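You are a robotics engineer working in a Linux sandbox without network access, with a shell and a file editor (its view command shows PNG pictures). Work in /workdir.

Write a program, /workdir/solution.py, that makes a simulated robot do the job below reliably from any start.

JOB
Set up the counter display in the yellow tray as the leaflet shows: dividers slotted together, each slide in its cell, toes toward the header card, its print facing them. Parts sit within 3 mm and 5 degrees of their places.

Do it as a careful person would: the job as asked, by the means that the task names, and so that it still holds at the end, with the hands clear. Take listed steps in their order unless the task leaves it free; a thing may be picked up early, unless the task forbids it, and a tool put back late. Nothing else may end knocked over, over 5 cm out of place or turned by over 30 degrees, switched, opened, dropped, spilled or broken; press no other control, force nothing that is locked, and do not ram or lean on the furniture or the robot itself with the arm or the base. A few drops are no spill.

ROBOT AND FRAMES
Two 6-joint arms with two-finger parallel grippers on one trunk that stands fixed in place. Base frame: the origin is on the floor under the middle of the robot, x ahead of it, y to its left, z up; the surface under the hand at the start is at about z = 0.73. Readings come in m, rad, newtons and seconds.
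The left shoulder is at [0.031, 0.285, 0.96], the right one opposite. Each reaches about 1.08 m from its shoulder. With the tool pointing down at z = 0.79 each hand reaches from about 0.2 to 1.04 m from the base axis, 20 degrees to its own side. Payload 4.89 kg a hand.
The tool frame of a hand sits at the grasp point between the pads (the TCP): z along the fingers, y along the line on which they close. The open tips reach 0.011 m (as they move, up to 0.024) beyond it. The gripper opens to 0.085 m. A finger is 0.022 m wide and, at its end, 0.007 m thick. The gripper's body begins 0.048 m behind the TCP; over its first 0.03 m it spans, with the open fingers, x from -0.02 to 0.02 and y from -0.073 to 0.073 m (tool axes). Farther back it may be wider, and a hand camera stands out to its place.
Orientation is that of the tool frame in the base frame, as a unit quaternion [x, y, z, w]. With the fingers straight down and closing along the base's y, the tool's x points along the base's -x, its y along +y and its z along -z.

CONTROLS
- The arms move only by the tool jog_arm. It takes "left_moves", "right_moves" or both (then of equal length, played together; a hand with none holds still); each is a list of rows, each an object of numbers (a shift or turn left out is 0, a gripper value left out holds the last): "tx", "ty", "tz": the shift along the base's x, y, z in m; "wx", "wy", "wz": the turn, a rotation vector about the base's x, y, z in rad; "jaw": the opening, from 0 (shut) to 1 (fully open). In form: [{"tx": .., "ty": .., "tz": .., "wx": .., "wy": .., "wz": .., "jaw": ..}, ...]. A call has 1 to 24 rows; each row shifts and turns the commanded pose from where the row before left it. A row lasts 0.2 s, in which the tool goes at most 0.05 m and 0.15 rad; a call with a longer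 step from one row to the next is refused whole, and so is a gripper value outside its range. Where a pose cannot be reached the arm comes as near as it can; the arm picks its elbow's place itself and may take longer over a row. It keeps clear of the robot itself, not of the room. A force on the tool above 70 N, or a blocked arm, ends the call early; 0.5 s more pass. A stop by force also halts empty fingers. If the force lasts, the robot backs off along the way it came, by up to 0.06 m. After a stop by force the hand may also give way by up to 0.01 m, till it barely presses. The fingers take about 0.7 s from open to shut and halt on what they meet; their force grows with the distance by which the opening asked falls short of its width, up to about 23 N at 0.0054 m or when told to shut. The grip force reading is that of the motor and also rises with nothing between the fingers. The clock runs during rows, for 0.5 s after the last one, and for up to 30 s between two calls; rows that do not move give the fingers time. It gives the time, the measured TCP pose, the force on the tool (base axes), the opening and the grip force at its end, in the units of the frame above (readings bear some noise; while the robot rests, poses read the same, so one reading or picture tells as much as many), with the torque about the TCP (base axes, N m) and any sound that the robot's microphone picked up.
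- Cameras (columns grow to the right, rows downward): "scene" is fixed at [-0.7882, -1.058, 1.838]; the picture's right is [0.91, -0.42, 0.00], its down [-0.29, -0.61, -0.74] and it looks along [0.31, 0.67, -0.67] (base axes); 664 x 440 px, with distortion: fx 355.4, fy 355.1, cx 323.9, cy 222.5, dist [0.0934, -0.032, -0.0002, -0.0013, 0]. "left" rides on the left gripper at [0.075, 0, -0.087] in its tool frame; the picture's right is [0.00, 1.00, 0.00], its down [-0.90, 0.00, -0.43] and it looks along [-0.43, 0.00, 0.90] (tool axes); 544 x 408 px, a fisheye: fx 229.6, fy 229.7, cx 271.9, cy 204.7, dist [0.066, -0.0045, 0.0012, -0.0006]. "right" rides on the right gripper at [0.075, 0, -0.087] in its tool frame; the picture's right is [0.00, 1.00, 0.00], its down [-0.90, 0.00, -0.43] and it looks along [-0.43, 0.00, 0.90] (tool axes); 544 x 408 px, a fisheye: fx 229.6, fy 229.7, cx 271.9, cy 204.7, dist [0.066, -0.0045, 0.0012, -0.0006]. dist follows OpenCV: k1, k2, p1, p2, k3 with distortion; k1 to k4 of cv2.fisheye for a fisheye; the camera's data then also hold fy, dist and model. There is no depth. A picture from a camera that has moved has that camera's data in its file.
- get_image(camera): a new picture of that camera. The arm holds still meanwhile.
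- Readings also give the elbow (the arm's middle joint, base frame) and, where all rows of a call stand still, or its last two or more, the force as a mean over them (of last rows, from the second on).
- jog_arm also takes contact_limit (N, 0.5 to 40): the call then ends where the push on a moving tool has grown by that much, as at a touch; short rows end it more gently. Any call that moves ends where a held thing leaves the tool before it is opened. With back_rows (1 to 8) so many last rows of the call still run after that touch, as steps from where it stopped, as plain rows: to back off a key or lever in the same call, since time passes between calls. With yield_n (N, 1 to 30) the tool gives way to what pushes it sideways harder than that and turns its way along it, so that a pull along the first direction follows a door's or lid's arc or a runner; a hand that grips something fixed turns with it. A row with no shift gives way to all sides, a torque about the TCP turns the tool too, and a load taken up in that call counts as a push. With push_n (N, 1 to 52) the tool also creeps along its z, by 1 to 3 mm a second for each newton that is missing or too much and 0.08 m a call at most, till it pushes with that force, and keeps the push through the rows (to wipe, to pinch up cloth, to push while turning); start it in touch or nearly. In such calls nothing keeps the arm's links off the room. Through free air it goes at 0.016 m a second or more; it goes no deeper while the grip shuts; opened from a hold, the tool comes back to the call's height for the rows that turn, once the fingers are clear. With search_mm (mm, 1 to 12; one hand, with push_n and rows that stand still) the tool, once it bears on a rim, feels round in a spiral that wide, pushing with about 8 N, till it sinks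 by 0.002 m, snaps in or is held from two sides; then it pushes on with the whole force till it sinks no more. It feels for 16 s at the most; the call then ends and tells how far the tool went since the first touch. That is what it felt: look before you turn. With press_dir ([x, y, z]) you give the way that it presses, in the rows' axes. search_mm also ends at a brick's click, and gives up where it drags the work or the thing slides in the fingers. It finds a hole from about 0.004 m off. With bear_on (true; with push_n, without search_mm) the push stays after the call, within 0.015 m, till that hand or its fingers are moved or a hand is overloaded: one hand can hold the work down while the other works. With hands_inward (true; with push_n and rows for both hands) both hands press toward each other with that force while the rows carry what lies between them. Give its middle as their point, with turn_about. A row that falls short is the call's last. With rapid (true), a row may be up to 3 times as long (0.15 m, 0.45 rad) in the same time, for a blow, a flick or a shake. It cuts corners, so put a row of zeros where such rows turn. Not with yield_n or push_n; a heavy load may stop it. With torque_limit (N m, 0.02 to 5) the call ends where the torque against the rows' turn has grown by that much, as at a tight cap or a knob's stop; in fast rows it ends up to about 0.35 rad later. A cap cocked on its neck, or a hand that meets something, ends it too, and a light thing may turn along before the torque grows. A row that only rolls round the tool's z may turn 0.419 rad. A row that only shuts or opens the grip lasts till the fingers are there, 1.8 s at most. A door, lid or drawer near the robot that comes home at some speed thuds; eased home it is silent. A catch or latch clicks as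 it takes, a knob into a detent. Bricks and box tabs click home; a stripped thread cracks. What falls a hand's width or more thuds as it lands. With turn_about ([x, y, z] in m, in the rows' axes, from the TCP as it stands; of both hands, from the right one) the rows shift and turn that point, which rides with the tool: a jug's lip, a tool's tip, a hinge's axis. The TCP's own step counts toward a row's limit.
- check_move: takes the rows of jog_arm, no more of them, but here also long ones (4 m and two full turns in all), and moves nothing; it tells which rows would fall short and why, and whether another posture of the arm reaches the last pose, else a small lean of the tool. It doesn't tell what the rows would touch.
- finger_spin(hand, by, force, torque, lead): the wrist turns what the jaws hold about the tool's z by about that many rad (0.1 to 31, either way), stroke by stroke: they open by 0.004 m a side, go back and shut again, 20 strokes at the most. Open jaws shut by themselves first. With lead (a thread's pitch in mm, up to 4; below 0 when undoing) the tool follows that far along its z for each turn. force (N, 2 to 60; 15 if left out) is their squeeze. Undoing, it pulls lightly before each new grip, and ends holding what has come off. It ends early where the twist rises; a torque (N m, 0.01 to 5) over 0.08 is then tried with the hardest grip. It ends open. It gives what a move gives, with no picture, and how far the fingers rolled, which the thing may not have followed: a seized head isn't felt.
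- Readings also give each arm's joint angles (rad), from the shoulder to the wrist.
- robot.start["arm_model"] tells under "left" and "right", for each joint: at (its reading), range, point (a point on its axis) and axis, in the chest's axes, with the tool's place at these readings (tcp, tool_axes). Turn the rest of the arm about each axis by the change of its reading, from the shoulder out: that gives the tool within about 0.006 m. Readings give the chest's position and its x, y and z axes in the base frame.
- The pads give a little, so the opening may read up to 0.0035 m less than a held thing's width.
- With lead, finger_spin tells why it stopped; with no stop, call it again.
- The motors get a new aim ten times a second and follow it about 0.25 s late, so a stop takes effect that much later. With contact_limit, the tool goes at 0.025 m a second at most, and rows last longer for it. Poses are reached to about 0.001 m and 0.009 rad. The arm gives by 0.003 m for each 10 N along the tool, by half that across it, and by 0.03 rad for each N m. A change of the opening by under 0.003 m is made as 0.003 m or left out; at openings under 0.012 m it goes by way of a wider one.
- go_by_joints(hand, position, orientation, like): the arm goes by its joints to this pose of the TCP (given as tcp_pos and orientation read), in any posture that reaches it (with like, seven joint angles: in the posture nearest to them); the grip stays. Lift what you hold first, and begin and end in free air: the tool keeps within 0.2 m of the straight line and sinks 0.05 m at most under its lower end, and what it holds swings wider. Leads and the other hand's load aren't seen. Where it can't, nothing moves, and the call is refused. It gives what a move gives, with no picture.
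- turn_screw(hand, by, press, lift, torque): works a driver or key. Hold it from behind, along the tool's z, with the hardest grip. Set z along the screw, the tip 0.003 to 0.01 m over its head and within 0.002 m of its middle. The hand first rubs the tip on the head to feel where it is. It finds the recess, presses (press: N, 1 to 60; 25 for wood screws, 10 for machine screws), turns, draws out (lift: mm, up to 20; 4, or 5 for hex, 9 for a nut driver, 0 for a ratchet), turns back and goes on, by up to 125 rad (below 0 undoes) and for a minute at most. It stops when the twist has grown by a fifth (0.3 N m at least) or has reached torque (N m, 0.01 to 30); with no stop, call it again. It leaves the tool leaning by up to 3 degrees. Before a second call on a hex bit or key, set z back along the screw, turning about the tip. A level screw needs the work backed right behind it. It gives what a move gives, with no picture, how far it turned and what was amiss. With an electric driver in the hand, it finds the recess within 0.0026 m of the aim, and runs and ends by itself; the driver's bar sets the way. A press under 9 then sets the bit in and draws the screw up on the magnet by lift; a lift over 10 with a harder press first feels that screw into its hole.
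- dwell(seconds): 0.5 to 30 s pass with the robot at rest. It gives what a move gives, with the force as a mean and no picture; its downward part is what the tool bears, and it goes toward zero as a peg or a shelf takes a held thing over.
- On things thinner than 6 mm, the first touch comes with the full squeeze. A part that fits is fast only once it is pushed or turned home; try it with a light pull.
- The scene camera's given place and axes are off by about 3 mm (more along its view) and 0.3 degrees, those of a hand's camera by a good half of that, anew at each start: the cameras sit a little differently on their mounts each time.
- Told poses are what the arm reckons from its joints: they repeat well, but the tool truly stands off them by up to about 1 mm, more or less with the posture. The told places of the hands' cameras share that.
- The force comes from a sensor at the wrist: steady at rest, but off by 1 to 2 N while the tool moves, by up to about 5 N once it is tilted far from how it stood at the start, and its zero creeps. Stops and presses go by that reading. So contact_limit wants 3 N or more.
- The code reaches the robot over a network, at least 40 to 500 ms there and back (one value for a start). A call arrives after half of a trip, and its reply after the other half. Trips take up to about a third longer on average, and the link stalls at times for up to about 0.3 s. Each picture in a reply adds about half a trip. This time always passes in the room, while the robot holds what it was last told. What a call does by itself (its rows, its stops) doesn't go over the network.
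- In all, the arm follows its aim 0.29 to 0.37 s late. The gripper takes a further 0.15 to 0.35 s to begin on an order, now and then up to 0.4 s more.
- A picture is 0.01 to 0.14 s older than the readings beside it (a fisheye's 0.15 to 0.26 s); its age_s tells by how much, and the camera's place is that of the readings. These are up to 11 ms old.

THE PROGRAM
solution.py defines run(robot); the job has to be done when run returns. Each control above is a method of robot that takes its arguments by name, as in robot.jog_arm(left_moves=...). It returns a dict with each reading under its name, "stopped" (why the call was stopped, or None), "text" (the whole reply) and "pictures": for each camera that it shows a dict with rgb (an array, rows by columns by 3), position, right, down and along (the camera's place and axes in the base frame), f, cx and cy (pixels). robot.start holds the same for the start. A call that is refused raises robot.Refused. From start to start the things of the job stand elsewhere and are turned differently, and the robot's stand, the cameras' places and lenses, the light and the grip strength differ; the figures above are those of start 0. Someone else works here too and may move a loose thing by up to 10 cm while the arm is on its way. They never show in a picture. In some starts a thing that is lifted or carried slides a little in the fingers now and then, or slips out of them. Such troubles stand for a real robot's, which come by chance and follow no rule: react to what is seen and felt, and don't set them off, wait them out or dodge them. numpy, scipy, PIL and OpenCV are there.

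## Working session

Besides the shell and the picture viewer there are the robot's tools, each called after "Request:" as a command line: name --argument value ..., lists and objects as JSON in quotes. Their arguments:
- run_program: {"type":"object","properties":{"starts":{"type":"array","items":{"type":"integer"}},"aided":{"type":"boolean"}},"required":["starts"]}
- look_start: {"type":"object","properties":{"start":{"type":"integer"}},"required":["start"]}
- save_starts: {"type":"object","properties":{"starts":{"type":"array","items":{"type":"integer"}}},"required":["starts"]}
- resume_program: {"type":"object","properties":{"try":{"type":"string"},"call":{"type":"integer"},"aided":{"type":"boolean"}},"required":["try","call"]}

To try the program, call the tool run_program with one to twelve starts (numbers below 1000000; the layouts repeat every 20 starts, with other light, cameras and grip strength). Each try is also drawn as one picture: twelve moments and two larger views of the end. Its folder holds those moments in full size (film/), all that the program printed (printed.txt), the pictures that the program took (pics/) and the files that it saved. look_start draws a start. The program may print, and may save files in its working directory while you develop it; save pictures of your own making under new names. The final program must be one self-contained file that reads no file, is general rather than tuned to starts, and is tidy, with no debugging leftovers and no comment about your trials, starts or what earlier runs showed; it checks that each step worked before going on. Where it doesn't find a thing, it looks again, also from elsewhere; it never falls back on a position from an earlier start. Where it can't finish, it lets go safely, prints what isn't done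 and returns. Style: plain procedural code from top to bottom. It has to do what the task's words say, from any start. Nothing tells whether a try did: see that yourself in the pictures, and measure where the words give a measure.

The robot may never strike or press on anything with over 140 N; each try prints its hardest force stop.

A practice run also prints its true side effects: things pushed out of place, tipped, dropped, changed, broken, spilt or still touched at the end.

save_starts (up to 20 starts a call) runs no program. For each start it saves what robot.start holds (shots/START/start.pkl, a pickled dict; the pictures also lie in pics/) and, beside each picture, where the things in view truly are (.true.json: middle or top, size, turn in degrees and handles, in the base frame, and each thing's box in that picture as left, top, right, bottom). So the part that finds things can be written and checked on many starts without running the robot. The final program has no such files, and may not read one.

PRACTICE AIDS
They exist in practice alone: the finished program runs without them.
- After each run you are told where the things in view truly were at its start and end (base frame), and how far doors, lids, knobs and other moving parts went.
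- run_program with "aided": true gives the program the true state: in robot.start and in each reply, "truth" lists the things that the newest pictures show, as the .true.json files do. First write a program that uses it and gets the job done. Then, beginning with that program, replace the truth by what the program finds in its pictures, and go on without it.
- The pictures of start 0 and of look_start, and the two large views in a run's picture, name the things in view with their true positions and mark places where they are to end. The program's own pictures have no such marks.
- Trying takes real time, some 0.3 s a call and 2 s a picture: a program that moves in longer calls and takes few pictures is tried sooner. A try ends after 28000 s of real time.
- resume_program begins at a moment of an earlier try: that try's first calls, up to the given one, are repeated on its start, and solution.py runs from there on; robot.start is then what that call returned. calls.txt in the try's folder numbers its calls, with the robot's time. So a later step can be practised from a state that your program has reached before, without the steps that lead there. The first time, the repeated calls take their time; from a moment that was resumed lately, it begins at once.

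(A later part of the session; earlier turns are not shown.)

```bash
cd /workdir && cat src/g_cards.py
```

```text
# ---------------------------------------------------------------- taking the cards

def find_stand(w):
    park(w, "right")
    for x, y, yaw in ((0.03, 0.2, 90), (-0.1, 0.3, 0), (0.1, 0.25, 90), (0.05, 0.35, 90), (-0.1, 0.42, 0)):
        view = look_from(w, "left", camera_over(w.tray, (x, y, 0.33), yaw, -5))
        stand = search_stand(view, w.slots)
        if stand is not None:
            w.stand = stand
            return view
    raise Trouble("the card stand was not found")


def see_stand(w, view):
    stand, share = fit_pose([view], w.stand, stand_model(w.slots), flat(0.004, 1.5))
    if share < 0.55:
        raise Trouble("the card stand is not where it was")
    w.stand = stand


def header_grip(places):
    """The most upright grip on the header card with which the left arm reaches these places well, or None."""
    grips = [tool((-along, 0, HEADER_HIGH - 0.003), lean=lean)
             for along, lean in ((0, 0), (0, 15), (0, 30), (0.04, 30))]
    spare = [min(slack("left", shifted(place @ grip, 0.06 * Z)) for place in places) for grip in grips]
    return grips[np.argmax(np.minimum(spare, 2 * SPARE))] if max(spare) > SPARE else None


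def top_grip(kind, place):
    """The tool's pose in a card's frame for setting it into this place."""
    if kind != "header":
        return tool((0 if kind == "cross" else -0.022, 0, DIVIDER_HIGH + 0.005))
    grip = header_grip([place])
    if grip is None:
        raise Trouble("the header card's slot is out of reach")
    return grip


def take_from_stand(w, kind, place):
    view = find_stand(w)
    forward = inverse(w.stand) @ facing(w.stand)
    slot, grip, opening = HEADER_SLOT, top_grip(kind, place), 0.016
    if kind == "header":
        grip, opening = header_grip([w.stand @ in_stand(slot) @ forward, place @ forward]), 0.035
        if grip is None:
            raise Trouble("the header card is out of reach")
    elif kind == "cross":
        slot = max(w.slots, key=lambda slot: notch_depth(view, w.stand @ in_stand(slot)))
    else:
        slot = w.slots[0]
    if slot == STAND_SLOTS[-1]:
        grip = tool((0.008 - LENGTH[kind] / 2, 0, DIVIDER_HIGH + 0.008), lean=28)

    def target(lift):
        return shifted(w.stand @ in_stand(slot) @ forward @ grip, lift * Z)

    travel(w, "left", within_reach("left", raised(target(0.05), TABLE + 0.19)), opening=opening)
    see_stand(w, look(w, "left"))
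    move(w, "left", target(0.04), pace=0.025)
    see_stand(w, look(w, "left"))
    move(w, "left", target(0.03), pace=0.01)
    if feel(w, "left", target(0)) > 0.004:
        raise Trouble("the fingers met something above the card")
    grasp(w, "left", 0, (0, 2 * CARD))
    w.card = kind
    take_hold(w, "left", forward @ grip)
    w.slots = [other for other in w.slots if other != slot]
    lift_card(w)


def lift_card(w):
    """Raises the card until it is clear of the tray, and of the header card if that stands in its way."""
    corners = [(side * LENGTH[w.card] / 2, 0, z) for side in (1, -1) for z in (0, HIGH[w.card])]
    lowest = placed(w.spot, corners)[:, 2].min()
    clear = TABLE + (0.16 if w.card != "header" and w.stand[0, 0] < 0 else 0.068)
    move(w, "left", shifted(w.at["left"], max(0.03, clear - lowest) * Z), pace=0.008)


def held(w, card):
    """The tool pose that brings the held card to this pose."""
    if not w.holds[w.hand]:
        raise Trouble("the card slipped out of the fingers")
    return card @ w.grip


def watch_from(w, spot, yaw):
    """Brings the right camera to where it sees a card over this spot, looking along this yaw of the tray."""
    post = pose((*spot[:2], TABLE), yaw_of(facing(w.tray)) + yaw) @ camera_at((-0.28, 0, 0.22), lean=38)
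    travel(w, "right", post, opening=JAW_SPAN)


def watch_place(w, place):
    spot = (w.tray @ place)[:3, 3]
    if w.card == "long":
        watch_from(w, spot, 100)
    elif spot[0] < w.tray[0, 3] - 0.1:
        watch_from(w, spot, 125)
    else:
        watch_from(w, spot, np.degrees(np.arccos(min(1, (spot[0] - 0.29) / 0.28))))


def see_card(w):
    """Finds how the card lies in the left fingers. Gives the tray's pose in the same picture."""
    view = look(w, "right")
    tray, share = fit_tray(view, w.tray)
    if share < 0.3:
        raise Trouble("the tray is not where it was")
    fingers, model = tray @ inverse(w.tray) @ w.at["left"], card_model(w.card)

    def fitted(slip, pivot):
        def card_at(values):
            return fingers @ pose(values[:3] + slip * X, pitch=values[3] + pivot) @ inverse(w.grip)

        card = card_at(fit(lambda values: [(view, card_at(values), model)], [0.005, 0.0003, 0.005, 4], (8, 4, 2, 2)))
        return card, agreement(view, card, model)

    card, share = fitted(0, 0)
    if share < 0.75:
        card, share = best_of(fitted(slip, pivot) for slip in (-0.012, 0, 0.012) for pivot in range(-24, 25, 6))
    if share < 0.55:
        raise Trouble("the card was not seen in the fingers")
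    w.grip = inverse(right_way_up([view], w.card, card)) @ fingers
    return tray


# ---------------------------------------------------------------- picking up a fallen card

def other_cards(w):
    """The kinds and poses of the cards that stand in the tray or in the stand."""
    cards = [(kind, w.tray @ place) for kind, place in w.cards]
    cards += [("long", w.stand @ in_stand(slot)) for slot in w.slots]
    return cards + [("header", w.stand @ in_stand(HEADER_SLOT))] * (w.card != "header")


def find_fallen_card(w):
    """Looks for the card from a row of places across it, since a wall may hide it from one side."""
    others = [card for _, card in other_cards(w)]
    posts = ((-0.2, 0.24, 15), (-0.1, 0.28, 0), (0, 0.3, -15), (0.1, 0.3, -30), (0.2, 0.3, -40))
    for turn in (0, 50, -50):
        near = pose((*w.spot[:2, 3], TABLE), yaw_of(w.spot) + turn)
        across = pose(near[:3, 3], (yaw_of(near) + 135) % 180 - 45)
        views = [look_from(w, "left", across @ camera_at((x, 0, z), lean=lean)) for x, z, lean in posts]
        card, share = best_of(search_card(views[first:first + 3], w.card, near, others) for first in range(3))
        if share > 0.6:
            return right_way_up(views, w.card, card)
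    raise Trouble("the fallen card was not found")


def obstacles(w):
    """Boxes round all that stands near a fallen card; each is a frame, half its length and width, and its top."""
    boxes = [(w.tray, (2, 2, 0)), (w.tray, (TRAY_X, TRAY_Y, 0.047 if w.done else FLOOR)),
             (w.stand, (0.11, STAND_Y, STAND_BASE))]
    for side in (1, -1):
        boxes += [(w.tray @ pose(side * 0.148 * X), (0.0055, TRAY_Y, BACK_RIM if side > 0 else RIM)),
                  (w.tray @ pose(side * 0.136 * Y), (TRAY_X, 0.0035, RIM)),
                  (w.stand @ pose(side * 0.095 * X), (0.01, STAND_Y, STAND_RAIL))]
    return boxes + [(card, (LENGTH[kind] / 2, HIGH[kind] / 12, HIGH[kind])) for kind, card in other_cards(w)]


def room_for_hand(boxes, target, opening, shut):
    """How near a hand comes to each of these boxes, on its way to this pose and while it shuts there."""
    def outline(half):
        corners = [(0.011, half, 0.021), (0.011, half + 0.007, 0.021), (0.011, half + 0.014, 0.009),
                   (0.011, half + 0.014, -0.016), (0.014, half + 0.031, -0.024), (0.02, 0.066, -0.07),
                   (0.04, 0.066, -0.1)]
        profile = np.concatenate([np.linspace(a, b, 6) for a, b in zip(corners, corners[1:])])
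        return np.concatenate([profile * (x, y, 1) for x in (-1, 0, 1) for y in (-1, 1)]
                              + [CAMERA + 0.022 * np.array(list(product((-1, 0, 1), repeat=3)))])

    points = [outline(opening / 2) - back * Z for back in (0, 0.02, 0.04)]
    points = placed(target, np.concatenate(points + [outline(shut / 2), outline((opening + shut) / 4)]))
    local = np.array([placed(inverse(frame), points) for frame, _ in boxes])
    local[..., :2] = np.abs(local[..., :2])
    return (local - np.array([size for _, size in boxes])[:, None]).max(axis=2).min(axis=1)


def best_approach(w, options):
    """Of these options (tool pose, opening, opening when shut, dislike, ...), the best that has room and has not
    failed yet; or None. The wide header card leaves little choice, so for it the hand may graze a box."""
    boxes, choices = obstacles(w), []
    for option in options:
        target, opening, shut, dislike = option[:4]
        if (tilt_of(target) > 118 and abs(heading(target)) < 140 and slack("left", shifted(target, 0.1 * Z)) > SPARE
                and not any(np.all(np.less(gap(target, missed), (0.015, 10))) for missed in w.missed)):
            room = room_for_hand(boxes, target, opening, shut)
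            if room.min() > (-0.0025 if w.card == "header" else 0):
                cramped = np.sum(0.004 - room[room < 0.004])
                choices.append((dislike + (180 - tilt_of(target)) / 2 + 8000 * cramped, option))
    return min(choices, key=lambda choice: choice[0], default=(0, None))[1]


def card_grips(kind, card):
    """Ways to take a card, by its faces or across its edges; each ends with the grip that results once the
    fingers have turned the card square to them. An upright card may stand in a slot, and must not be turned."""
    end = LENGTH[kind] / 2 - 0.015
    spots = [*product((-0.1, -0.033, 0.033, 0.1), (-28, 0, 28)), (-end, 28), (-end, 0), (end, 0), (end, -28)]
    for (along, lean), yaw, side in product(spots, (0, 180), (1, -1)):
        middle = pose((along, 0, HIGH[kind] / 2))
        hand = pose(pitch=-lean) @ tool((0, 0, 0), yaw)
        dislike = 100 * abs(along) + abs(lean) / 4
        for askew, deep in product(range(-45, 46, 15) if abs(card[2, 2]) < 0.96 else [0], (0.01, 0.004)):
            rim = middle @ pose(roll=90 - 90 * side) @ pose((HIGH[kind] / 2 - deep) * Z)
            before, after = (rim @ pose(roll=roll) @ hand @ pose(-0.014 * Z) for roll in (askew, 0))
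            yield (card @ before, 0.018 + abs(askew) * 0.0003, CARD,
                   dislike + abs(askew) + 10 * (side < 0) + 20 * (deep < 0.01), after)
        if kind != "header":
            pinch = middle @ pose(roll=90 * side) @ hand @ pose(-0.021 * Z)
            yield card @ pinch, DIVIDER_HIGH + 0.011, DIVIDER_HIGH, dislike + 20, pinch


def reach_for_card(w, target, opening, beyond):
    """Brings the left fingers to this pose, and gently a little beyond. Gives the empty hand's load."""
    w.missed.append(target)
    ready = target @ pose(-0.035 * Z)
    travel(w, "left", within_reach("left", raised(ready, TABLE + 0.19)), opening=opening)
    move(w, "left", ready, pace=0.005, contact_limit=4)
    empty = w.load["left"]
    if feel(w, "left", target @ pose(beyond * Z), 3, 0.002) > 0.004 + 2 * beyond:
        raise Trouble("the fingers met something beside the card")
    return empty


def take_fallen_card(w, target, opening, shut, grip):
    """Lifts the card, and lets it down again if the load or the fingers' opening shows that more comes along."""
    empty = reach_for_card(w, target, opening, 0.003 * (shut > CARD))
    grasp(w, "left", 0, (shut - 0.005, shut + 0.003 if shut > CARD else opening - 0.004))
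    take_hold(w, "left", grip)
    taken = w.at["left"]
    lift_card(w)
    if w.load["left"] > empty + 2.7 or w.width["left"] > shut + 0.0015:
        feel(w, "left", taken)
        let_go(w, "left", w.width["left"] + 0.012)
        raise Trouble("something else came up with the card")
    w.missed = []


def draw_card_out(w, card):
    """Sets the fingertips on a card that leaves no room for a grip, and draws it into the open."""
    middle = card @ pose(HIGH[w.card] / 2 * Z)
    level = facing(pose(middle[:3, 3], yaw_of(card)))
    way, inward = -0.065 * level[:3, 0], (w.tray - middle)[:3, 3] * (1, 1, 0)
    if np.linalg.norm(inward) < TRAY_Y and middle[2, 3] < TABLE + 0.025:
        way = 0.04 * np.sign(inward @ level[:3, 1]) * level[:3, 1]
    options = []
    for along, up, roll, yaw, lean in product((-0.13, -0.07, 0, 0.07, 0.13), (-0.008, 0, 0.008), (-25, 0, 25),
                                              (-90, 0, 90), (0, 25)):
        spot = placed(middle, (along, 0, up if abs(card[2, 2]) < 0.96 else np.sign(card[2, 2]) * HIGH[w.card] / 2))
        target = pose(spot + 0.002 * Z, yaw_of(level), -lean, roll) @ tool((0, 0, 0), yaw) @ pose(-0.021 * Z)
        options.append((target, 0, 0, 1000 * abs(up) + 50 * abs(along)))
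    touch = best_approach(w, options)
    if touch is None:
        w.missed = []
        raise Trouble("the card lies so that it cannot be taken")
    reach_for_card(w, touch[0], 0, 0.006)
    jog(w, "left", steps_to(w.at["left"], shifted(w.at["left"], way), 0.004), push_n=4, press_dir=[0, 0, -1])
    move(w, "left", w.at["left"] @ pose(-0.04 * Z), pace=0.01)
    w.spot, w.missed = shifted(card, way), []


def fallen_home(w, card, place):
    if tilt_of(card) > 5 or gap(card, w.tray @ place)[0] > 0.012:
        return False
    park(w, "left")
    watch_place(w, place)
    view = look(w, "right")
    park(w, "right")
    return seated(view, w.card, fit_tray(view, w.tray)[0] @ place)


def retake_card(w, place):
    """Takes up the card that has left the fingers, unless it has fallen home."""
    for _ in range(3):
        card, top = find_fallen_card(w), pose(DIVIDER_HIGH * Z)
        if w.card != "header" and tilt_of(card) < 22:       # it stands in a slot, so it is upright under its upper edge
            card = card @ top @ pose(roll=-np.degrees(np.arcsin(card[2, 1]))) @ inverse(top)
        w.spot = card
        if fallen_home(w, card, place):
            return
        choice = best_approach(w, card_grips(w.card, card))
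        if choice is not None:
            return take_fallen_card(w, *choice[:3], choice[4])
        draw_card_out(w, card)
    raise Trouble("the card could not be freed")


def presenting(w, middle, yaw):
    """The left tool's pose, from above and with this heading, that holds the card level with its middle here."""
    grip = pose(-HIGH[w.card] / 2 * Z) @ w.grip
    level = pose(roll=-np.degrees(np.arctan2(grip[1, 2], -grip[2, 2]))) @ grip
    return pose(middle, yaw - heading(level)) @ level


def pass_to_right(w):
    """The right hand takes the card by its near end, with the fingers along it."""
    half, middle = LENGTH[w.card] / 2, pose(HIGH[w.card] / 2 * Z)
    over_tray = w.tray[:3, 3] + (0.068 + HIGH[w.card] / 2) * Z
    move(w, "left", shifted(w.at["left"], (over_tray - (w.spot @ middle)[:3, 3]) * (1, 1, 0)), pace=0.03)
    move(w, "left", presenting(w, over_tray, yaw_of(facing(w.tray))), pace=0.02)
    watch_from(w, over_tray, 100)
    see_card(w)
    park(w, "right")
    centre, yaw = placed(PASSING, half * X), yaw_of(PASSING)
    turn = 0 if presenting(w, (0, 0, 0), 0)[0, 3] > -0.04 else -180
    route = [presenting(w, centre, swing) for swing in np.linspace(0, yaw + turn, 5)]
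    move(w, "left", *route, PASSING @ pose(roll=20) @ inverse(PASSING) @ route[-1], pace=0.03)
    card = w.spot @ middle
    end = card @ pose(yaw=0 if card[:3, 0] @ PASSING[:3, 0] > 0 else 180) @ tool((0.002 - half, 0, 0), lean=90)
    move(w, "right", PASSING @ tool(-0.06 * X, lean=90), end @ pose(-0.06 * Z), opening=0.03)
    if not w.holds["left"] or feel(w, "right", end) > 0.004:
        raise Trouble("the right fingers missed the card's end")
    grasp(w, "right", 0, (0, 2 * CARD))
    take_hold(w, "right", inverse(w.spot) @ w.at["right"])
    set_jaws(w, "left", w.width["left"] + 0.026)
    move(w, "left", w.at["left"] @ pose(-0.07 * Z), pace=0.02)


def pass_to_left(w, place):
    """The right hand rolls the card upright, and the left one takes it by its upper edge."""
    backward = w.grip[0, 3] > 0
    card = PASSING @ pose((LENGTH[w.card] / 2, 0, -HIGH[w.card] / 2), 180 * backward)
    move(w, "right", held(w, card), pace=0.02)
    grip = pose(yaw=180 * (backward and w.card != "header")) @ top_grip(w.card, place)
    travel(w, "left", shifted(w.spot @ grip, 0.05 * Z), max(w.at["left"][2, 3], TABLE + 0.4), opening=0.03)
    if not w.holds["right"] or feel(w, "left", w.spot @ grip) > 0.004:
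        raise Trouble("the left fingers missed the card")
    grasp(w, "left", 0, (0, 2 * CARD))
    take_hold(w, "left", grip)
    set_jaws(w, "right", 0.03)
    move(w, "right", w.at["right"] @ pose(-0.07 * Z), pace=0.02)
    park(w, "right")


# ---------------------------------------------------------------- setting the cards

def holding(w, place):
    return held(w, w.tray @ place)


def move_card(w, *places, **options):
    move(w, "left", *[holding(w, place) for place in places], **options)


def line_up(w, place):
    """Brings the held card to a place, and corrects it until both its ends are true."""
    ends = np.outer((0.14, -0.14), X)
    for _ in range(4):
        move_card(w, place, pace=0.005, contact_limit=5)
        if np.abs(placed(w.at["left"] @ inverse(w.grip), ends) - placed(w.tray @ place, ends))[:, :2].max() < 0.0005:
            break


def ease_down(w, depth, way):
    """Lowers the held card by this depth. Where it catches, it is worked to and fro along this way."""
    start = w.at["left"]
    for aside in (0, 0, 0.0015, -0.0015, 0.003, -0.003):
        if aside:
            move(w, "left", shifted(w.at["left"], 0.001 * Z + way * (aside - way @ (w.at["left"] - start)[:3, 3])))
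        if feel(w, "left", shifted(w.at["left"], (start[2, 3] - depth - w.at["left"][2, 3]) * Z), 4, 0.002) < 0.002:
            return
        if not w.holds["left"]:
            break
    raise Trouble("the card did not enter its slot")


def lower_cross(w, place):
    """Enters the slot at the lower end of the tilted card, then swings the other end into its own."""
    def end_at(along, lift, pitch):
        half = LENGTH["cross"] / 2
        return place @ pose((half + along, 0, lift), pitch=pitch) @ pose(-half * X)

    line_up(w, end_at(-0.0015, 0.042, 4))
    ease_down(w, 0.018, w.tray[:3, 0])
    move_card(w, end_at(0.0005, 0.024, 4), end_at(0.0015, 0.024, 0), pace=0.002)
    ease_down(w, 0.013, w.tray[:3, 0])


def lower_long(w, place):
    """Enters the slots with the card a little toward the back, where there is room, then slides it to the front."""
    line_up(w, shifted(place, (0.0015, 0, 0.042)))
    ease_down(w, 0.021, w.tray[:3, 1])
    move(w, "left", shifted(w.at["left"], -0.003 * w.tray[:3, 0]), pace=0.0005)
    ease_down(w, 0.01, w.tray[:3, 0])


def lower_header(w, place):
    """Lays the card's foot against the high back wall, which guides it into the slot."""
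    line_up(w, shifted(place, (-0.006, 0, 0.042)))
    move(w, "left", shifted(w.at["left"], 0.0085 * w.tray[:3, 0]), pace=0.002)
    ease_down(w, 0.016, w.tray[:3, 1])
    if feel(w, "left", holding(w, shifted(place, (0.0005, 0, 0.002))), 5) > 0.004:
        raise Trouble("the header card stuck on its way down")


def as_held(w, place):
    """The place, turned half round for a divider if that suits the left hand; None if the grip is unfit for it."""
    places = [place] if w.card == "header" else [place, place @ pose(yaw=180)]
    place = min(places, key=lambda way: abs(wrapped(heading(holding(w, way)) + 45)))
    target = holding(w, shifted(place, 0.058 * Z))
    return place if w.hand == "left" and tilt_of(target) > 140 and slack("left", target) > 0 else None


def insert_card(w, place):
    """Sets the held card into its place while the right camera watches, and checks that it is home."""
    above = shifted(place, (-0.007, 0, 0.058) if w.card == "header" else (0, 0, 0.052))
    move(w, "left", shifted(w.at["left"], (w.tray - w.spot)[:3, 3] * (1, 1, 0)), pace=0.03)
    move_card(w, pose((0, 0, FLOOR + 0.064), yaw_of(place)), shifted(above, 0.006 * Z), pace=0.03)
    see_tray(w, look(w, "left"))
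    watch_place(w, place)
    tray = see_card(w)
    if as_held(w, place) is None:
        raise Trouble("the card is held askew")
    move_card(w, above, pace=0.01)
    {"cross": lower_cross, "long": lower_long, "header": lower_header}[w.card](w, place)
    let_go(w, "left", 0.03 if w.card == "header" else 0.014, 0.05)
    view = look(w, "right")
    if not seated(view, w.card, (tray if w.card == "header" else fit_tray(view, tray)[0]) @ place):
        raise Trouble("the card is not seated")


def set_card(w, kind, place):
    if w.card is None:
        take_from_stand(w, kind, w.tray @ place)
    elif not w.holds[w.hand]:
        retake_card(w, place)
    if w.holds[w.hand]:
        if as_held(w, place) is None:
            if w.hand == "left":
                pass_to_right(w)
            pass_to_left(w, w.tray @ place)
        if as_held(w, place) is None:
            raise Trouble("the card's place is out of reach")
        insert_card(w, as_held(w, place))
    w.cards.append((kind, place))
    w.card = None
    park(w, "right")
```

```bash
cd /workdir && cat src/c_cards.py src/d_slides.py
```

```text
# ---------------------------------------------------------------- the cards and their stand

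def top_model(half, y=0.0, z=DIVIDER_HIGH):
    """The white upper edge of a divider."""
    return np.concatenate([edge((-half, y + side * CARD / 2, z), (half, y + side * CARD / 2, z), -side * Y, WHITE)
                           for side in (1, -1)])


def print_model():
    """The border of the blue field in the header card's print; its lower edge is a wave."""
    y, half, top = -CARD / 2, 0.129, 0.1307
    wave = [(x, y, 0.0524 + 0.0054 * np.cos((x - 0.0222) / 0.0137)) for x in np.linspace(-0.125, 0.125, 51)]
    edges = [edge(a, b, -Z, YELLOW) for a, b in zip(wave, wave[1:])]
    edges += [edge((side * half, y, 0.06), (side * half, y, top - 0.003), side * X, BROWN, 0.003) for side in (1, -1)]
    return np.concatenate([*edges, edge((0.004 - half, y, top), (half - 0.004, y, top), Z, BROWN)])


def card_model(kind):
    """The outline that a card and its slots, or its print, show to a camera."""
    half, high = LENGTH[kind] / 2, HIGH[kind]

    def outline(view, frame):
        camera = placed(inverse(frame), view["pose"][:3, 3])
        if kind == "header" and camera[1] < -0.04:
            return print_model()
        near = np.sign(camera[1]) * CARD / 2
        edges = []
        for z, out in ((0, -1), (high, 1)):
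            y = -near if (camera[2] - z) * out > 0 else near
            edges.append(edge((0.004 - half, y, z), (half - 0.004, y, z), -out * Z, ANY))
        for end in (half, -half):
            y = -near if (camera[0] - end) * end > 0 else near
            edges.append(edge((end, y, 0.003), (end, y, high - 0.003), -X * np.sign(end), ANY, 0.003))
        low, top = NOTCH_Z[kind] - 0.0055, NOTCH_Z[kind] + 0.0055
        for slot in NOTCHES[kind]:
            for side in (1, -1):
                x = slot + side * SLOT / 2
                y = -near if (camera[0] - x) * side < 0 else near
                edges.append(edge((x, y, low), (x, y, top), -side * X, YELLOW, 0.002))
        return np.concatenate(edges)

    return outline


def stand_model(slots):
    """The stand with dividers in these slots."""
    tops = [top_model(0.1, y, STAND_BASE + DIVIDER_HIGH) for y in slots]

    def outline(view, frame):
        x, y, z = placed(inverse(frame), view["pose"][:3, 3])
        low = 0 if y < -STAND_Y else STAND_BASE
        edges = [edge((-0.08, -STAND_Y, low), (0.08, -STAND_Y, low), Y, BROWN, 0.004)]
        for side in (1, -1):
            out, high = max(STAND_END, key=lambda corner: (corner[0] - side * x) / (z - corner[1]))
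            edges += [edge((side * out, slot + 0.01, high), (side * out, slot + 0.028, high), -side * X, BROWN, 0.003)
                      for slot in STAND_SLOTS]
        return np.concatenate(edges + tops)

    return outline


def print_colour(rgb):
    """Where a picture has the dark blue of the header card's print."""
    hue, saturation = hue_and_saturation(rgb)
    return (hue > 205) & (hue < 245) & (saturation > 0.3) & (rgb[..., 1] < 0.5)


def shows_print(view, header):
    """Whether the print of the header card is seen at this place."""
    rgb, clear, _ = plan_view(view, header @ pose((0, 0, 0.09), roll=90), 0.12, 0.025, 0.002)
    in_front = placed(inverse(header), view["pose"][:3, 3])[1] < 0
    return in_front and np.sum(print_colour(rgb) & clear) > 0.3 * max(clear.sum(), 600)


def in_stand(slot):
    return pose((0, slot, STAND_BASE))


def search_stand(view, slots):
    """The pose of the stand, with the header card and with dividers in these slots, or None."""
    cell, size = 0.004, 81
    below = view["pose"][:2, 3] + 0.2 * view["pose"][:2, 2]
    rgb, clear, points = plan_view(view, pose((*below, TABLE + STAND_BASE + DIVIDER_HIGH)), 0.4, 0.4, cell)
    hue, saturation = hue_and_saturation(plan_view(view, pose((*below, TABLE + STAND_RAIL)), 0.4, 0.4, cell)[0])
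    brown = np.float32((hue > 15) & (hue < 42) & (saturation > 0.25) & (saturation < 0.7) & clear)
    ridge = cv2.morphologyEx(rgb[..., 2], cv2.MORPH_TOPHAT, np.ones((5, 5), np.uint8))
    ridge = cv2.GaussianBlur(np.clip(ridge / 0.2, 0, 1) * cv2.dilate(brown, np.ones((7, 7), np.uint8)), (0, 0), 0.8)
    x, y = (np.indices((size, size)) - size // 2) * cell
    guesses = []
    for yaw in range(0, 180, 4):
        along, across, _ = np.moveaxis(placed(pose(yaw=-yaw), np.dstack([x, y, 0 * x])), -1, 0)
        inside = (np.abs(along) < STAND_X) & (np.abs(across) < 0.085)
        around = (np.abs(along) < 0.13) & (np.abs(across) < 0.11) & ~inside
        filled = cv2.filter2D(brown, -1, np.float32(inside / inside.sum() - 0.5 * around / around.sum()))
        for turn in (1, -1):
            lines = (np.abs(along) < 0.09) & (np.abs(turn * across[..., None] - slots) < cell * 0.7).any(axis=-1)
            score = filled + cv2.filter2D(ridge, -1, np.float32(lines / max(lines.sum(), 1)))
            best = np.unravel_index(np.argmax(score), score.shape)
            guesses.append((score[best], yaw + 90 - 90 * turn, *points[best][:2]))
    starts = [pose((x, y, TABLE), yaw) @ pose(slip * Y) for _, yaw, x, y in sorted(guesses)
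              for slip in (0, 0.015, -0.038, 0.038)]
    starts = [start for start in starts if shows_print(view, start @ in_stand(HEADER_SLOT))][-40:]
    frame, share = best_of(fit_pose([view], start, stand_model(slots), flat(0.015, 4), (10, 6, 3, 2))
                           for start in starts)
    return frame if share > 0.65 else None


def notch_depth(view, card):
    """How much darker a divider's upper edge is where the three-slot one has its outer slots."""
    spots = np.array([[(side * CELL_Y + x, 0, DIVIDER_HIGH) for x in (-0.018, -0.001, 0.001, 0.018)]
                      for side in (1, -1)])
    white = sample(view["rgb"], project(view, placed(card, spots)))[..., 2]
    return np.mean(white[:, [0, 3]]) - np.mean(white[:, [1, 2]])


def seated(view, kind, place):
    """Whether a card is seen standing at this place, at its full depth."""
    if kind == "header":
        card, share = fit_pose([view], place, card_model(kind), [0.002, 0, 0.005, 1, 2, 0])
        return share > 0.6 and np.abs(card - place)[:3, 3].max() < 0.003 and abs(card[2, 0]) < 0.02
    far = -np.sign(placed(inverse(place), view["pose"][:3, 3])[1]) * CARD / 2
    lifts = np.arange(-20, 21) * 0.0005
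    for side in (1, -1):
        spots = [[(side * x, far, DIVIDER_HIGH + lift) for x in np.linspace(0.02, 0.11, 30)] for lift in lifts]
        rgb = sample(view["rgb"], project(view, placed(place, spots)))
        yellow = np.median(rgb @ YELLOW / (rgb @ LIGHT + 0.01), axis=1)
        rise = yellow[8:] - yellow[:-8]
        if rise.max() < 0.15 or not -0.002 < lifts[4 + np.argmax(rise)] < 0.004:
            return False
    return True


def upside_evidence(view, kind, card):
    """How clearly a picture shows the card's slots, or its print, where this pose has them."""
    toward = placed(inverse(card), view["pose"][:3, 3]) - HIGH[kind] / 2 * Z
    square_on = toward[1] / np.linalg.norm(toward)
    if kind == "header":
        rgb = plan_view(view, card @ pose(HIGH[kind] / 2 * Z, roll=90), 0.12, 0.06, 0.002)[0]
        return square_on * (0.15 - print_colour(rgb).mean())
    x, z = np.meshgrid(np.arange(-10, 11) * 0.001, NOTCH_Z[kind] + np.arange(-4, 5) * 0.001)
    depths = []
    for notch in NOTCHES[kind]:
        spots = np.dstack([notch + x, 0 * x + np.sign(square_on) * CARD / 2, z])
        row = sample(view["rgb"], project(view, placed(card, spots))).mean(axis=0)
        depths.append(np.linalg.norm(row[7:-7] - (row[1:8] + row[13:-1]) / 2, axis=1).max())
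    return abs(square_on) * np.mean(depths)


def right_way_up(views, kind, card):
    """The card's pose, turned over about its length if the pictures say so. In doubt its upper edge is the top."""
    return max((card, card @ pose(HIGH[kind] * Z, roll=180)),
               key=lambda way: 0.02 * way[2, 2] + np.mean([upside_evidence(view, kind, way) for view in views]))


def card_masks(view, kind):
    """How near each pixel is to an edge, and whether it has a colour of this card's faces."""
    smooth = np.uint8(np.clip(200 * cv2.GaussianBlur(view["rgb"], (0, 0), 0.8), 0, 255))
    distance = cv2.distanceTransform(255 - cv2.Canny(smooth, 18, 36), cv2.DIST_L2, 3)
    hue, saturation = hue_and_saturation(view["rgb"])
    warm = (hue > 22) & (hue < 44)
    face = (saturation < 0.2) | warm & (saturation < 0.45)
    if kind == "header":
        face = print_colour(view["rgb"]) | warm & (saturation > 0.2) & (saturation < 0.62)
    return np.float32(np.dstack([np.exp(-distance ** 2 / 4), face]) * view["clear"][..., None])


def search_card(views, kind, near, others):
    """The pose and agreement of a fallen card that lies, however rolled, roughly along the x of a frame on the table.
    Straight lines that all pictures show are tried as one of its long edges. The other cards are passed over."""
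    masks = [card_masks(view, kind) for view in views]

    def shown(points):
        return np.mean([sample(mask, project(view, points)) for view, mask in zip(views, masks)], axis=0)

    def edge_points(x):
        y, z = np.meshgrid(np.arange(-0.22, 0.22, 0.001), np.arange(0, 0.16, 0.001))
        points = placed(near, np.dstack([0 * y + x, y, z]))
        score = cv2.GaussianBlur(shown(points)[..., 0], (0, 0), 0.8)
        peak = score == cv2.dilate(score, np.ones((7, 5), np.uint8))
        return points[peak][np.argsort(-score[peak])[:90]]

    ends = [np.concatenate([edge_points(side * x) for x in (0.05, 0.09)]) for side in (-1, 1)]
    starts, stops = np.repeat(ends[0], len(ends[1]), axis=0), np.tile(ends[1], (len(ends[0]), 1))
    ways = (stops - starts) / np.linalg.norm(stops - starts, axis=1, keepdims=True)
    middles = starts + ways * np.sum((near[:3, 3] - starts) * ways, axis=1, keepdims=True)
    middles, ways = middles[ways @ near[:3, 0] > 0.8], ways[ways @ near[:3, 0] > 0.8]
    lines = middles[:, None] + np.linspace(-0.11, 0.11, 15)[:, None] * ways[:, None]
    score = shown(lines)[..., 0].mean(axis=1)
    guesses = []
    for _ in range(60):
        best = np.argmax(score)
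        score[np.abs(lines - lines[best]).max(axis=(1, 2)) < 0.005] = 0
        yaw, pitch = np.degrees([np.arctan2(ways[best, 1], ways[best, 0]), -np.arcsin(ways[best, 2])])
        frames = [pose(middles[best], yaw, pitch, roll) for roll in np.arange(0, 360, 0.1 / HIGH[kind])]
        spots = [(x, 0, part * HIGH[kind]) for part in (0, 1, 0.3, 0.7) for x in np.linspace(-0.24, 0.24, 81)]
        seen = shown(np.array([placed(frame, spots) for frame in frames])).reshape(len(frames), 4, 81, 2)
        along = seen[:, :2, :, 0].sum(axis=1) + (seen[:, 2:, :, 1] - seen[:, 2:, :, 0] / 2).sum(axis=1)
        total = cv2.blur(along, (int(LENGTH[kind] / 0.006) | 1, 1), borderType=cv2.BORDER_CONSTANT)
        roll, x = np.unravel_index(np.argmax(total), total.shape)
        guesses.append((total[roll, x], frames[roll] @ pose(spots[x])))

    def borrowed(card):
        """How many of a card's long edges are those of other cards, or the shadows at their feet."""
        rims = placed(card, [[(x, 0, z) for x in (-0.1, 0.1)] for z in (0, HIGH[kind])])
        _, y, z = np.moveaxis([placed(inverse(other), rims) for other in others], -1, 0)
        return np.sum(np.any(np.all(np.abs(y) < np.where(z < 0.01, 0.016, 0.006), axis=2), axis=0))

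    guesses = [card for _, card in sorted(guesses, key=lambda guess: -guess[0]) if borrowed(card) < 2]
    spread = [0.01, 0.003, 0.003, 6, 1, 1]
    fits = [fit_pose(views, right_way_up(views, kind, card), card_model(kind), spread, (8, 4, 3, 2))
            for card in guesses[:8]]
    return best_of((card, share - 0.2 * borrowed(card) ** 2) for card, share in fits)


# ---------------------------------------------------------------- the slides

def slide_parts():
    """The corners of three convex bodies that make up a slide: heel, forefoot and strap."""
    along = np.array([-67, -66, -63.5, -59, -53, -45, -25, -10, 5, 20, 35, 46, 54, 60, 64, 66.2, 67]) / 1000
    half = np.array([0, 7.4, 13.2, 16.8, 19.1, 19.8, 19.6, 20.3, 23.9, 25.5, 25.8, 24.2, 21.2, 17.2, 12.5, 5.3, 0])
    sole = np.array([(x * shrink, side * y * shrink, z) for x, y in zip(along, half / 1000) for side in (1, -1)
                     for z, shrink in ((0.0005, 0.94), (0.006, 1.0), (0.015, 1.01))])
    strap = [(x, wide * np.cos(a), 0.014 + (top - 0.014) * np.sin(a) ** 0.62)
             for x, wide, top in ((-0.0106, 0.022, 0.043), (0.0135, 0.0245, 0.036), (0.037, 0.026, 0.0265))
             for a in np.linspace(0, 3.14, 13)]
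    return [sole[sole[:, 0] < -0.005], sole[sole[:, 0] > -0.015], np.array(strap)]


def slide_model(colour, squash=1.0):
    """The outline that a slide of this colour shows to a camera; a grip on the strap squashes it lengthwise."""
    parts = [(part - STRAP * X) * (squash, 1, 1) + STRAP * X for part in slide_parts()]

    def outline(view, frame):
        pixels = [project(view, placed(frame, part)).astype(np.float32) for part in parts]
        orders = [cv2.convexHull(corners, returnPoints=False)[:, 0] for corners in pixels]
        edges = []
        for k, (part, order) in enumerate(zip(parts, orders)):
            for a, b in zip(part[order], part[np.roll(order, 1)]):
                if np.linalg.norm(a - b) > 1e-4:
                    inward = part.mean(axis=0) - (a + b) / 2
                    edges += [(k, point) for point in edge(a, b, inward / np.linalg.norm(inward), TINT[colour], 0.004)]
        spots = project(view, placed(frame, [point[0] for _, point in edges]))
        return np.array([point for (k, point), spot in zip(edges, spots.tolist())
                         if all(cv2.pointPolygonTest(pixels[j][orders[j]], spot, True) < -0.2
                                for j in range(len(parts)) if j != k)])

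    return outline


def fit_slide(view, guess, colour, reaches=(8, 5, 3, 2)):
    return fit_pose([view], guess, slide_model(colour), flat(0.01, 8), reaches)


def fit_either_way(view, guess, colour):
    """As fit_slide, where it is not known which end is the heel."""
    return best_of(fit_slide(view, guess @ pose(yaw=turn), colour) for turn in (0, 180))


def colour_mask(view, colour):
    hue, saturation = hue_and_saturation(np.minimum(view["rgb"], view["glare"]))
    glare = cv2.GaussianBlur(view["rgb"].max(axis=2), (0, 0), 0.8) > 0.96 * view["glare"]
    low, high, least = (np.where(glare, pale, plain) for pale, plain in zip(PALE[colour], (*HUES[colour], 0.22)))
    return np.uint8((hue > low) & (hue < high) & (saturation > least) & ((saturation < 0.62) | (hue < HUES[colour][1])))


def search_slides(view, colour):
    """The poses of the slides of this colour that stand on the table or on the tray's floor."""
    cell = 0.003
    rgb, clear, points = plan_view(view, pose((0.7, -0.1, TABLE + 0.02)), 0.45, 0.7, cell)
    mask = sample(colour_mask(view, colour), project(view, points)) * clear
    groups = []
    for blob in blobs(cv2.morphologyEx(mask, cv2.MORPH_OPEN, np.ones((3, 3), np.uint8)), 0.003 / cell ** 2):
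        spots = points[blob][:, :2]
        if np.median(rgb[blob].max(axis=1)) < 0.43:
            continue
        if len(spots) < 0.011 / cell ** 2:
            groups.append(spots)
        elif len(spots) < 0.022 / cell ** 2:
            offsets = (spots - spots.mean(axis=0)) @ np.linalg.eigh(np.cov(spots.T))[1]
            groups += [spots[side * offset > 0] for offset in offsets.T for side in (1, -1)]
    fits = []
    for spots in groups:
        axis = np.linalg.eigh(np.cov(spots.T))[1][:, 1]
        guess = pose((*spots.mean(axis=0), TABLE), np.degrees(np.arctan2(axis[1], axis[0])))
        fits.append(fit_either_way(view, guess, colour))
    return [slide for slide, share in sorted(fits, key=lambda found: -found[1]) if share > 0.6]


def search_stray(views, colour, near, others):
    """The pose, however tilted, of the highest slide that these pictures show near a point, or None.
    The space that has its colour in all pictures, less that of the other slides, tells where to start."""
    across, up = np.arange(-0.16, 0.16, 0.004), np.arange(0, 0.12, 0.004)
    grid = np.stack(np.meshgrid(across, across, up, indexing="ij"), -1) + (near[0], near[1], TABLE)
    solid = np.all([sample(colour_mask(view, colour), project(view, grid)) for view in views], axis=0)
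    for other in others:
        x, y, z = np.moveaxis(placed(inverse(other), grid), -1, 0)
        solid &= (np.abs(x) > 0.07) | (np.abs(y) > 0.03) | (z > np.where(x < -0.02, 0.03, 0.045))
    labels, count = label(solid)
    bodies = [grid[labels == k + 1] for k in range(count) if np.sum(labels == k + 1) > 300]
    found = []
    for body in sorted(bodies, key=lambda body: np.linalg.norm((body.mean(axis=0) - near)[:2]))[:3]:
        axis = np.linalg.eigh(np.cov(body.T))[1][:, 2]
        yaw, pitch = np.degrees([np.arctan2(axis[1], axis[0]), -np.arcsin(axis[2])])
        starts = [pose(body.mean(axis=0), yaw, pitch, roll) @ pose(yaw=turn) @ pose((-0.003, 0, -0.016))
                  for roll in range(0, 360, 45) for turn in (0, 180)]
        fits = [fit_pose(views, start, slide_model(colour), [0.01] * 3 + [25, 10, 10], (12, 7, 4)) for start in starts]
        slide, share = fit_pose(views, best_of(fits)[0], slide_model(colour), [0.005] * 3 + [10, 5, 5])
        if share > 0.65 and all(gap(slide, other)[0] > 0.012 for other in others):
            found.append(slide)
    return max(found, key=lambda slide: placed(slide, 0.016 * Z)[2], default=None)


def word_scores(view, slide):
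    """How well each foot's word matches the print on a slide's heel."""
    cell = 0.00025
    grey = plan_view(view, slide @ pose((-0.053, 0, 0.015), 180), 0.0065, 0.0135, cell)[0].mean(axis=2)

    def relief(image):
        return cv2.GaussianBlur(image, (0, 0), 1.5) - cv2.GaussianBlur(image, (0, 0), 6)

    scores = {}
    for foot, strokes in WORDS.items():
        ink = np.zeros(grey.shape, np.uint8)
        lines = [np.int32(16 * (np.reshape(stroke, (-1, 2)) / 1000 + (0.0135, 0.0065)) / cell) for stroke in strokes]
        cv2.polylines(ink, lines, False, 255, 4, cv2.LINE_AA, 4)
        word = relief(-cv2.GaussianBlur(np.float32(ink), (0, 0), 1.5))[10:-10, 12:-12]
        scores[foot] = cv2.matchTemplate(relief(grey), word, cv2.TM_CCOEFF_NORMED).max()
    return scores
```

```bash
cd /workdir && cat src/e_arms.py src/f_tray.py src/i_run.py
```

```text
# ---------------------------------------------------------------- moving and looking
# The work's state w holds the robot, its newest readings and what has been found.

def note(w, reply):
    """Takes in the readings. A thing that has left the fingers lies a little way back along their path."""
    for hand in SIDE:
        before, held_before = w.at.get(hand), w.holds[hand]
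        w.at[hand] = pose(reply[hand + "_tcp_pos"])
        w.at[hand][:3, :3] = Rotation.from_quat(reply[hand + "_orientation"]).as_matrix()
        w.width[hand], w.load[hand] = reply[hand + "_grip_width"], -reply[hand + "_contact_force"][2]
        w.holds[hand] = w.width[hand] > 0.001 and reply[hand + "_finger_force"] > 2
        if held_before and hand == w.hand:
            back = (before - w.at[hand])[:3, 3] * (not w.holds[hand])
            w.spot = shifted(w.at[hand], back * 0.05 / max(np.linalg.norm(back), 0.05)) @ inverse(w.grip)


def jog(w, hand, steps, opening=None, **options):
    """Plays steps (shift and rotation vector) and lets the arm settle. Tells why it stopped early, if it did."""
    rows = [dict(zip(("tx", "ty", "tz", "wx", "wy", "wz"), map(float, step))) for step in steps]
    rows += [{"tz": 0.0} for _ in range(2)]
    if opening is not None:
        rows[0]["jaw"] = float(opening / JAW_SPAN)
    for first in range(0, len(rows), 24):
        reply = w.robot.jog_arm(**{hand + "_moves": rows[first:first + 24]}, **options)
        note(w, reply)
        if reply["stopped"]:
            return reply["stopped"]
    return None


def heading(frame):
    """The yaw of a tool pose."""
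    return np.degrees(np.arctan2(-frame[0, 1], frame[1, 1]))


def between(start, end, part):
    """A tool pose part of the way to another; the yaw never passes the wrist's dead end at 180 degrees."""
    spin = heading(end) - heading(start) if min(tilt_of(start), tilt_of(end)) > 110 else 0
    rest = Rotation.from_matrix((pose(yaw=-spin) @ end @ inverse(start))[:3, :3]).as_rotvec()
    frame = pose(yaw=spin * part) @ step_pose(np.r_[0, 0, 0, rest * part]) @ start
    frame[:3, 3] = start[:3, 3] + part * (end[:3, 3] - start[:3, 3])
    return frame


def steps_to(start, end, pace):
    """Even steps between two tool poses."""
    turn = np.radians(2 * gap(start, between(start, end, 0.5))[1])
    count = int(max(gap(start, end)[0] / pace, turn / min(0.13, pace * 5))) + 1
    frames = [between(start, end, part) for part in np.linspace(0, 1, count + 1)]
    return [np.r_[after[:3, 3] - before[:3, 3], Rotation.from_matrix((after @ inverse(before))[:3, :3]).as_rotvec()]
            for before, after in zip(frames, frames[1:])]


def move(w, hand, *targets, pace=0.04, opening=None, **options):
    """Moves the tool through these poses; it is a trouble if it does not get there."""
    route = [w.at[hand], *targets]
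    steps = [step for start, end in zip(route, route[1:]) for step in steps_to(start, end, pace)]
    stopped = jog(w, hand, steps, opening, **options)
    distance, angle = gap(w.at[hand], targets[-1])
    if stopped or distance > 0.005 or angle > 2:
        raise Trouble(f"the {hand} hand did not get to its place ({stopped or 'out of reach'})")


def feel(w, hand, target, force=4, pace=0.004):
    """Moves the tool gently toward a pose until it touches. Gives the distance that is left."""
    jog(w, hand, steps_to(w.at[hand], target, pace), contact_limit=force)
    return gap(w.at[hand], target)[0]


def set_jaws(w, hand, opening):
    jog(w, hand, [np.zeros(6)], opening)


def grasp(w, hand, opening, widths):
    """Shuts the fingers to this opening, and checks that they hold something within these widths."""
    before = w.width[hand]
    for _ in range(2):
        stopped = jog(w, hand, [np.zeros(6)], opening)
        if not stopped and w.holds[hand] and widths[0] < w.width[hand] < widths[1]:
            return
    set_jaws(w, hand, before)
    raise Trouble(f"the {hand} fingers did not get hold")


def take_hold(w, hand, grip):
    """Notes which hand has the thing in work, and the tool's pose in that thing's frame."""
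    w.hand, w.grip, w.spot = hand, grip, w.at[hand] @ inverse(grip)


def let_go(w, hand, opening, lift=0.04):
    set_jaws(w, hand, opening)
    move(w, hand, shifted(w.at[hand], lift * Z), pace=0.02)


def slack(hand, target):
    """How much farther the arm could stretch than it must for this tool pose."""
    wrist = target[:3, 3] - 0.242 * target[:3, 2] - (0.06, 0.42 * SIDE[hand], 0.96)
    azimuth = np.arctan2(wrist[1], wrist[0]) + SIDE[hand] * np.arcsin(0.127 / max(np.hypot(*wrist[:2]), 0.2))
    ahead = np.array([np.cos(azimuth), np.sin(azimuth), 0])
    link = np.cross(target[:3, 2], np.cross(Z, ahead))
    joint = wrist - 0.1 * link / np.linalg.norm(link)
    return 0.817 - np.hypot(joint @ ahead, joint[2])


def within_reach(hand, target):
    """The pose itself, or one nearer to the arm if it is too far away."""
    toward = np.array([0.06 - target[0, 3], 0.42 * SIDE[hand] - target[1, 3], 0])
    while slack(hand, target) < SPARE:
        target = shifted(target, 0.005 * toward / np.linalg.norm(toward))
    return target


def raised(frame, height):
    return shifted(frame, max(0, height - frame[2, 3]) * Z)


def travel(w, hand, target, height=TABLE + 0.19, **options):
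    """Goes up to this height, across, and down to the target."""
    start, end = raised(w.at[hand], height), raised(target, height)
    parts = np.linspace(0, 1, 2 + int(abs(heading(end) - heading(start)) / 30))
    clear = [raised(w.at[hand], min(height, w.at[hand][2, 3] + 0.06))]
    move(w, hand, *clear, *[within_reach(hand, between(start, end, part)) for part in parts], target, **options)


def park(w, hand):
    place = tool((0.45, 0.45 * SIDE[hand], TABLE + 0.27))
    if gap(w.at[hand], place)[0] > 0.01:
        travel(w, hand, place)


def camera_at(at, yaw=0.0, lean=0.0):
    """The tool pose that puts the hand's camera at this point."""
    return tool(at, yaw, lean) @ pose(-CAMERA)


def look(w, hand):
    return make_view(w.robot.get_image(camera=hand)["pictures"][hand], w.mount[hand])


def look_from(w, hand, target, height=TABLE + 0.19):
    travel(w, hand, within_reach(hand, target), height, opening=None if w.holds[hand] else JAW_SPAN)
    return look(w, hand)


def facing(frame):
    """The frame, turned half round if need be so that its x points away from the robot."""
    return frame if frame[0, 0] >= 0 else frame @ pose(yaw=180)


def camera_over(frame, at, yaw=0.0, lean=0.0):
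    """As camera_at, but relative to a thing's frame as the robot faces it."""
    return facing(frame) @ camera_at(at, yaw, lean)


# ---------------------------------------------------------------- finding and shifting the tray

def find_tray(w, hand):
    for x, y in ((0.6, 0.05), (0.7, 0.12), (0.55, -0.05)):
        tray = search_tray(look_from(w, hand, camera_at((x, y, TABLE + 0.4))))
        if tray is not None:
            w.tray = tray
            return
    raise Trouble("the tray was not found")


def see_tray(w, view):
    tray, share = fit_tray(view, w.tray)
    if share < 0.33:
        raise Trouble("the tray is not where it was")
    w.tray = tray


def look_at_tray(w):
    """Measures the tray from above with the left camera, and gives the picture."""
    park(w, "right")
    view = look_from(w, "left", camera_over(w.tray, (0, 0, 0.33), 0, -20))
    see_tray(w, view)
    return view


def calibrate(w, hand):
    """Finds how this hand's camera sits on its mount."""
    park(w, OTHER[hand])
    if w.tray is None:
        find_tray(w, hand)
    places = (((-0.03, 0, 0.30), 0, -10), ((0, -0.03, 0.29), 90, -10),
              ((-0.22, 0, 0.22), 0, 25), ((0, 0.03, 0.29), -90, -10))
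    views = [look_from(w, hand, camera_over(w.tray, *place)) for place in places]
    mount, tray, share = fit_mount(views, w.tray)
    if share < 0.65:
        raise Trouble("the pictures of the tray do not agree")
    w.mount[hand], w.tray = mount, tray


def shift_tray(w, distance):
    """Slides the tray toward the robot by its near wall, or away by its left one. Held so, it does not judder."""
    hold = tool((-0.03, TRAY_Y - 0.0035, RIM + 0.008))
    if distance < 0:
        hold = tool((0.0045 - TRAY_X, -CELL_Y / 2, RIM + 0.008), 90)
    look_at_tray(w)
    front = facing(w.tray)
    travel(w, "left", front @ shifted(hold, 0.04 * Z), pace=0.03, opening=0.024)
    if feel(w, "left", front @ hold) > 0.004:
        raise Trouble("the fingers met something beside the tray's wall")
    grasp(w, "left", 0, (0.002, 0.015))
    short = feel(w, "left", shifted(w.at["left"], distance * front[:3, 0]), 12)
    moved = distance - np.sign(distance) * short
    w.tray, w.offset = shifted(w.tray, moved * front[:3, 0]), w.offset + moved
    let_go(w, "left", 0.022)
    look_at_tray(w)
    if short > 0.01:
        raise Trouble("the tray did not slide all the way")


def all_in_reach(tray):
    header = tray @ HEADER_PLACE
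    cells = [tray @ cell_of(colour, foot) for colour in HUES for foot in SIDE]
    return header_grip([header]) is not None and slide_grip(cells) is not None


def draw_tray_near(w):
    """Draws the tray toward the robot if an arm would not reach all its places."""
    for _ in range(3):
        toward = -facing(w.tray)[:3, 0]
        pulls = [pull for pull in np.arange(0, 0.22, 0.003)
                 if all_in_reach(shifted(w.tray, (pull - 0.006) * toward))]
        if not pulls:
            break
        if pulls[0] == 0:
            return
        shift_tray(w, -pulls[0] - 0.006)
    raise Trouble("the tray is out of reach")


def put_tray_back(w):
    if w.offset < -0.02:
        shift_tray(w, -w.offset)


# ---------------------------------------------------------------- the job

def check_display(w):
    """Looks at the whole display once more, with both cameras, since the fingers may hide a part from one."""
    parts = [(f"the {colour} {foot} slide", cell_of(colour, foot), slide_model(colour)) for colour, foot in w.done]
    parts += [(f"a {kind} divider", place, top_model(0.12)) for kind, place in w.cards if kind != "header"]
    for hand, y, yaw in (("left", 0, 0), ("right", -0.1, -90)):
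        park(w, OTHER[hand])
        view = look_from(w, hand, camera_over(w.tray, (0, y, 0.33), yaw, -20))
        see_tray(w, view)
        fits = [fit_pose([view], w.tray @ place, model, flat(0.002, 2), (3, 2, 2)) for _, place, model in parts]
        parts = [part for part, (seen, share) in zip(parts, fits)
                 if share < 0.5 or gap(seen, w.tray @ part[1])[0] > 0.003]
        if not parts:
            return
    raise Trouble(f"{parts[0][0]} is not seen in its place")


def set_down(w, hand):
    """Lowers what a hand holds until it rests on something, and lets go."""
    feel(w, hand, shifted(w.at[hand], (TABLE + 0.025 - w.at[hand][2, 3]) * Z), 3)
    let_go(w, hand, w.width[hand] + 0.026)


def start_afresh(w):
    """Draws both hands back and finds the tray again."""
    if w.slide and w.holds[w.hand]:
        set_down(w, w.hand)
    if w.card and w.holds["right"]:
        take_hold(w, "right", inverse(w.spot) @ w.at["right"])
        return let_go(w, "left", JAW_SPAN, 0.06)
    for hand in ("right", "left"):
        park(w, hand)
    hand = "right" if w.holds["left"] else "left"
    find_tray(w, hand)
    park(w, hand)


def persist(w, step, *arguments):
    for tries_left in reversed(range(TRIES)):
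        try:
            if tries_left < TRIES - 1:
                start_afresh(w)
            return step(w, *arguments)
        except (Trouble, w.robot.Refused) as trouble:
            if not tries_left:
                raise
            print(f"Trying again: {trouble}.")


def clear_hands(w):
    """Leaves anything that is still held on the tray, and draws the hands back."""
    for hand in sorted(("right", "left"), key=w.holds.get):
        try:
            if w.holds[hand]:
                travel(w, hand, shifted(w.at[hand], w.tray[:3, 3] + 0.22 * Z - w.at[hand][:3, 3]))
                set_down(w, hand)
            park(w, hand)
        except (Trouble, w.robot.Refused) as trouble:
            print(f"The {hand} hand is not clear: {trouble}.")


def run(robot):
    w = SimpleNamespace(
        robot=robot, at={}, width={}, load={}, holds=dict.fromkeys(SIDE, False),     # the newest readings
        mount={hand: np.zeros(6) for hand in SIDE},                         # errors of the cameras' mounts
        tray=None, offset=0.0, stand=None, slots=list(STAND_SLOTS),         # slots that still hold a divider
        card=None, slide=None,                                              # the thing in work
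        hand="right", grip=np.eye(4), spot=None,                            # how it is held, and where it was last
        missed=[], cards=[], done=[])                                       # failed grips; the cards and slides set
    note(w, robot.start)
    steps = [(f"calibrating the {hand} camera", calibrate, hand) for hand in ("right", "left")]
    steps += [("bringing the tray within reach", draw_tray_near),
              ("the cross divider", set_card, "cross", pose((CROSS_X, 0, FLOOR), 90))]
    steps += [("a long divider", set_card, "long", pose((CROSS_X, y, FLOOR))) for y in (-CELL_Y, 0, CELL_Y)]
    steps += [("keeping the tray within reach", draw_tray_near)]
    steps += [(f"the {colour} slides", set_pair, colour) for colour in HUES]
    steps += [("checking the slides", check_slides), ("the header card", set_card, "header", HEADER_PLACE),
              ("putting the tray back", put_tray_back), ("the last check", check_display)]
    for number, (_, *step) in enumerate(steps):
        try:
            persist(w, *step)
        except (Trouble, robot.Refused) as trouble:
            print(f"Stopped: {trouble}. Not done: {', '.join(name for name, *_ in steps[number:])}.")
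            break
    clear_hands(w)
```

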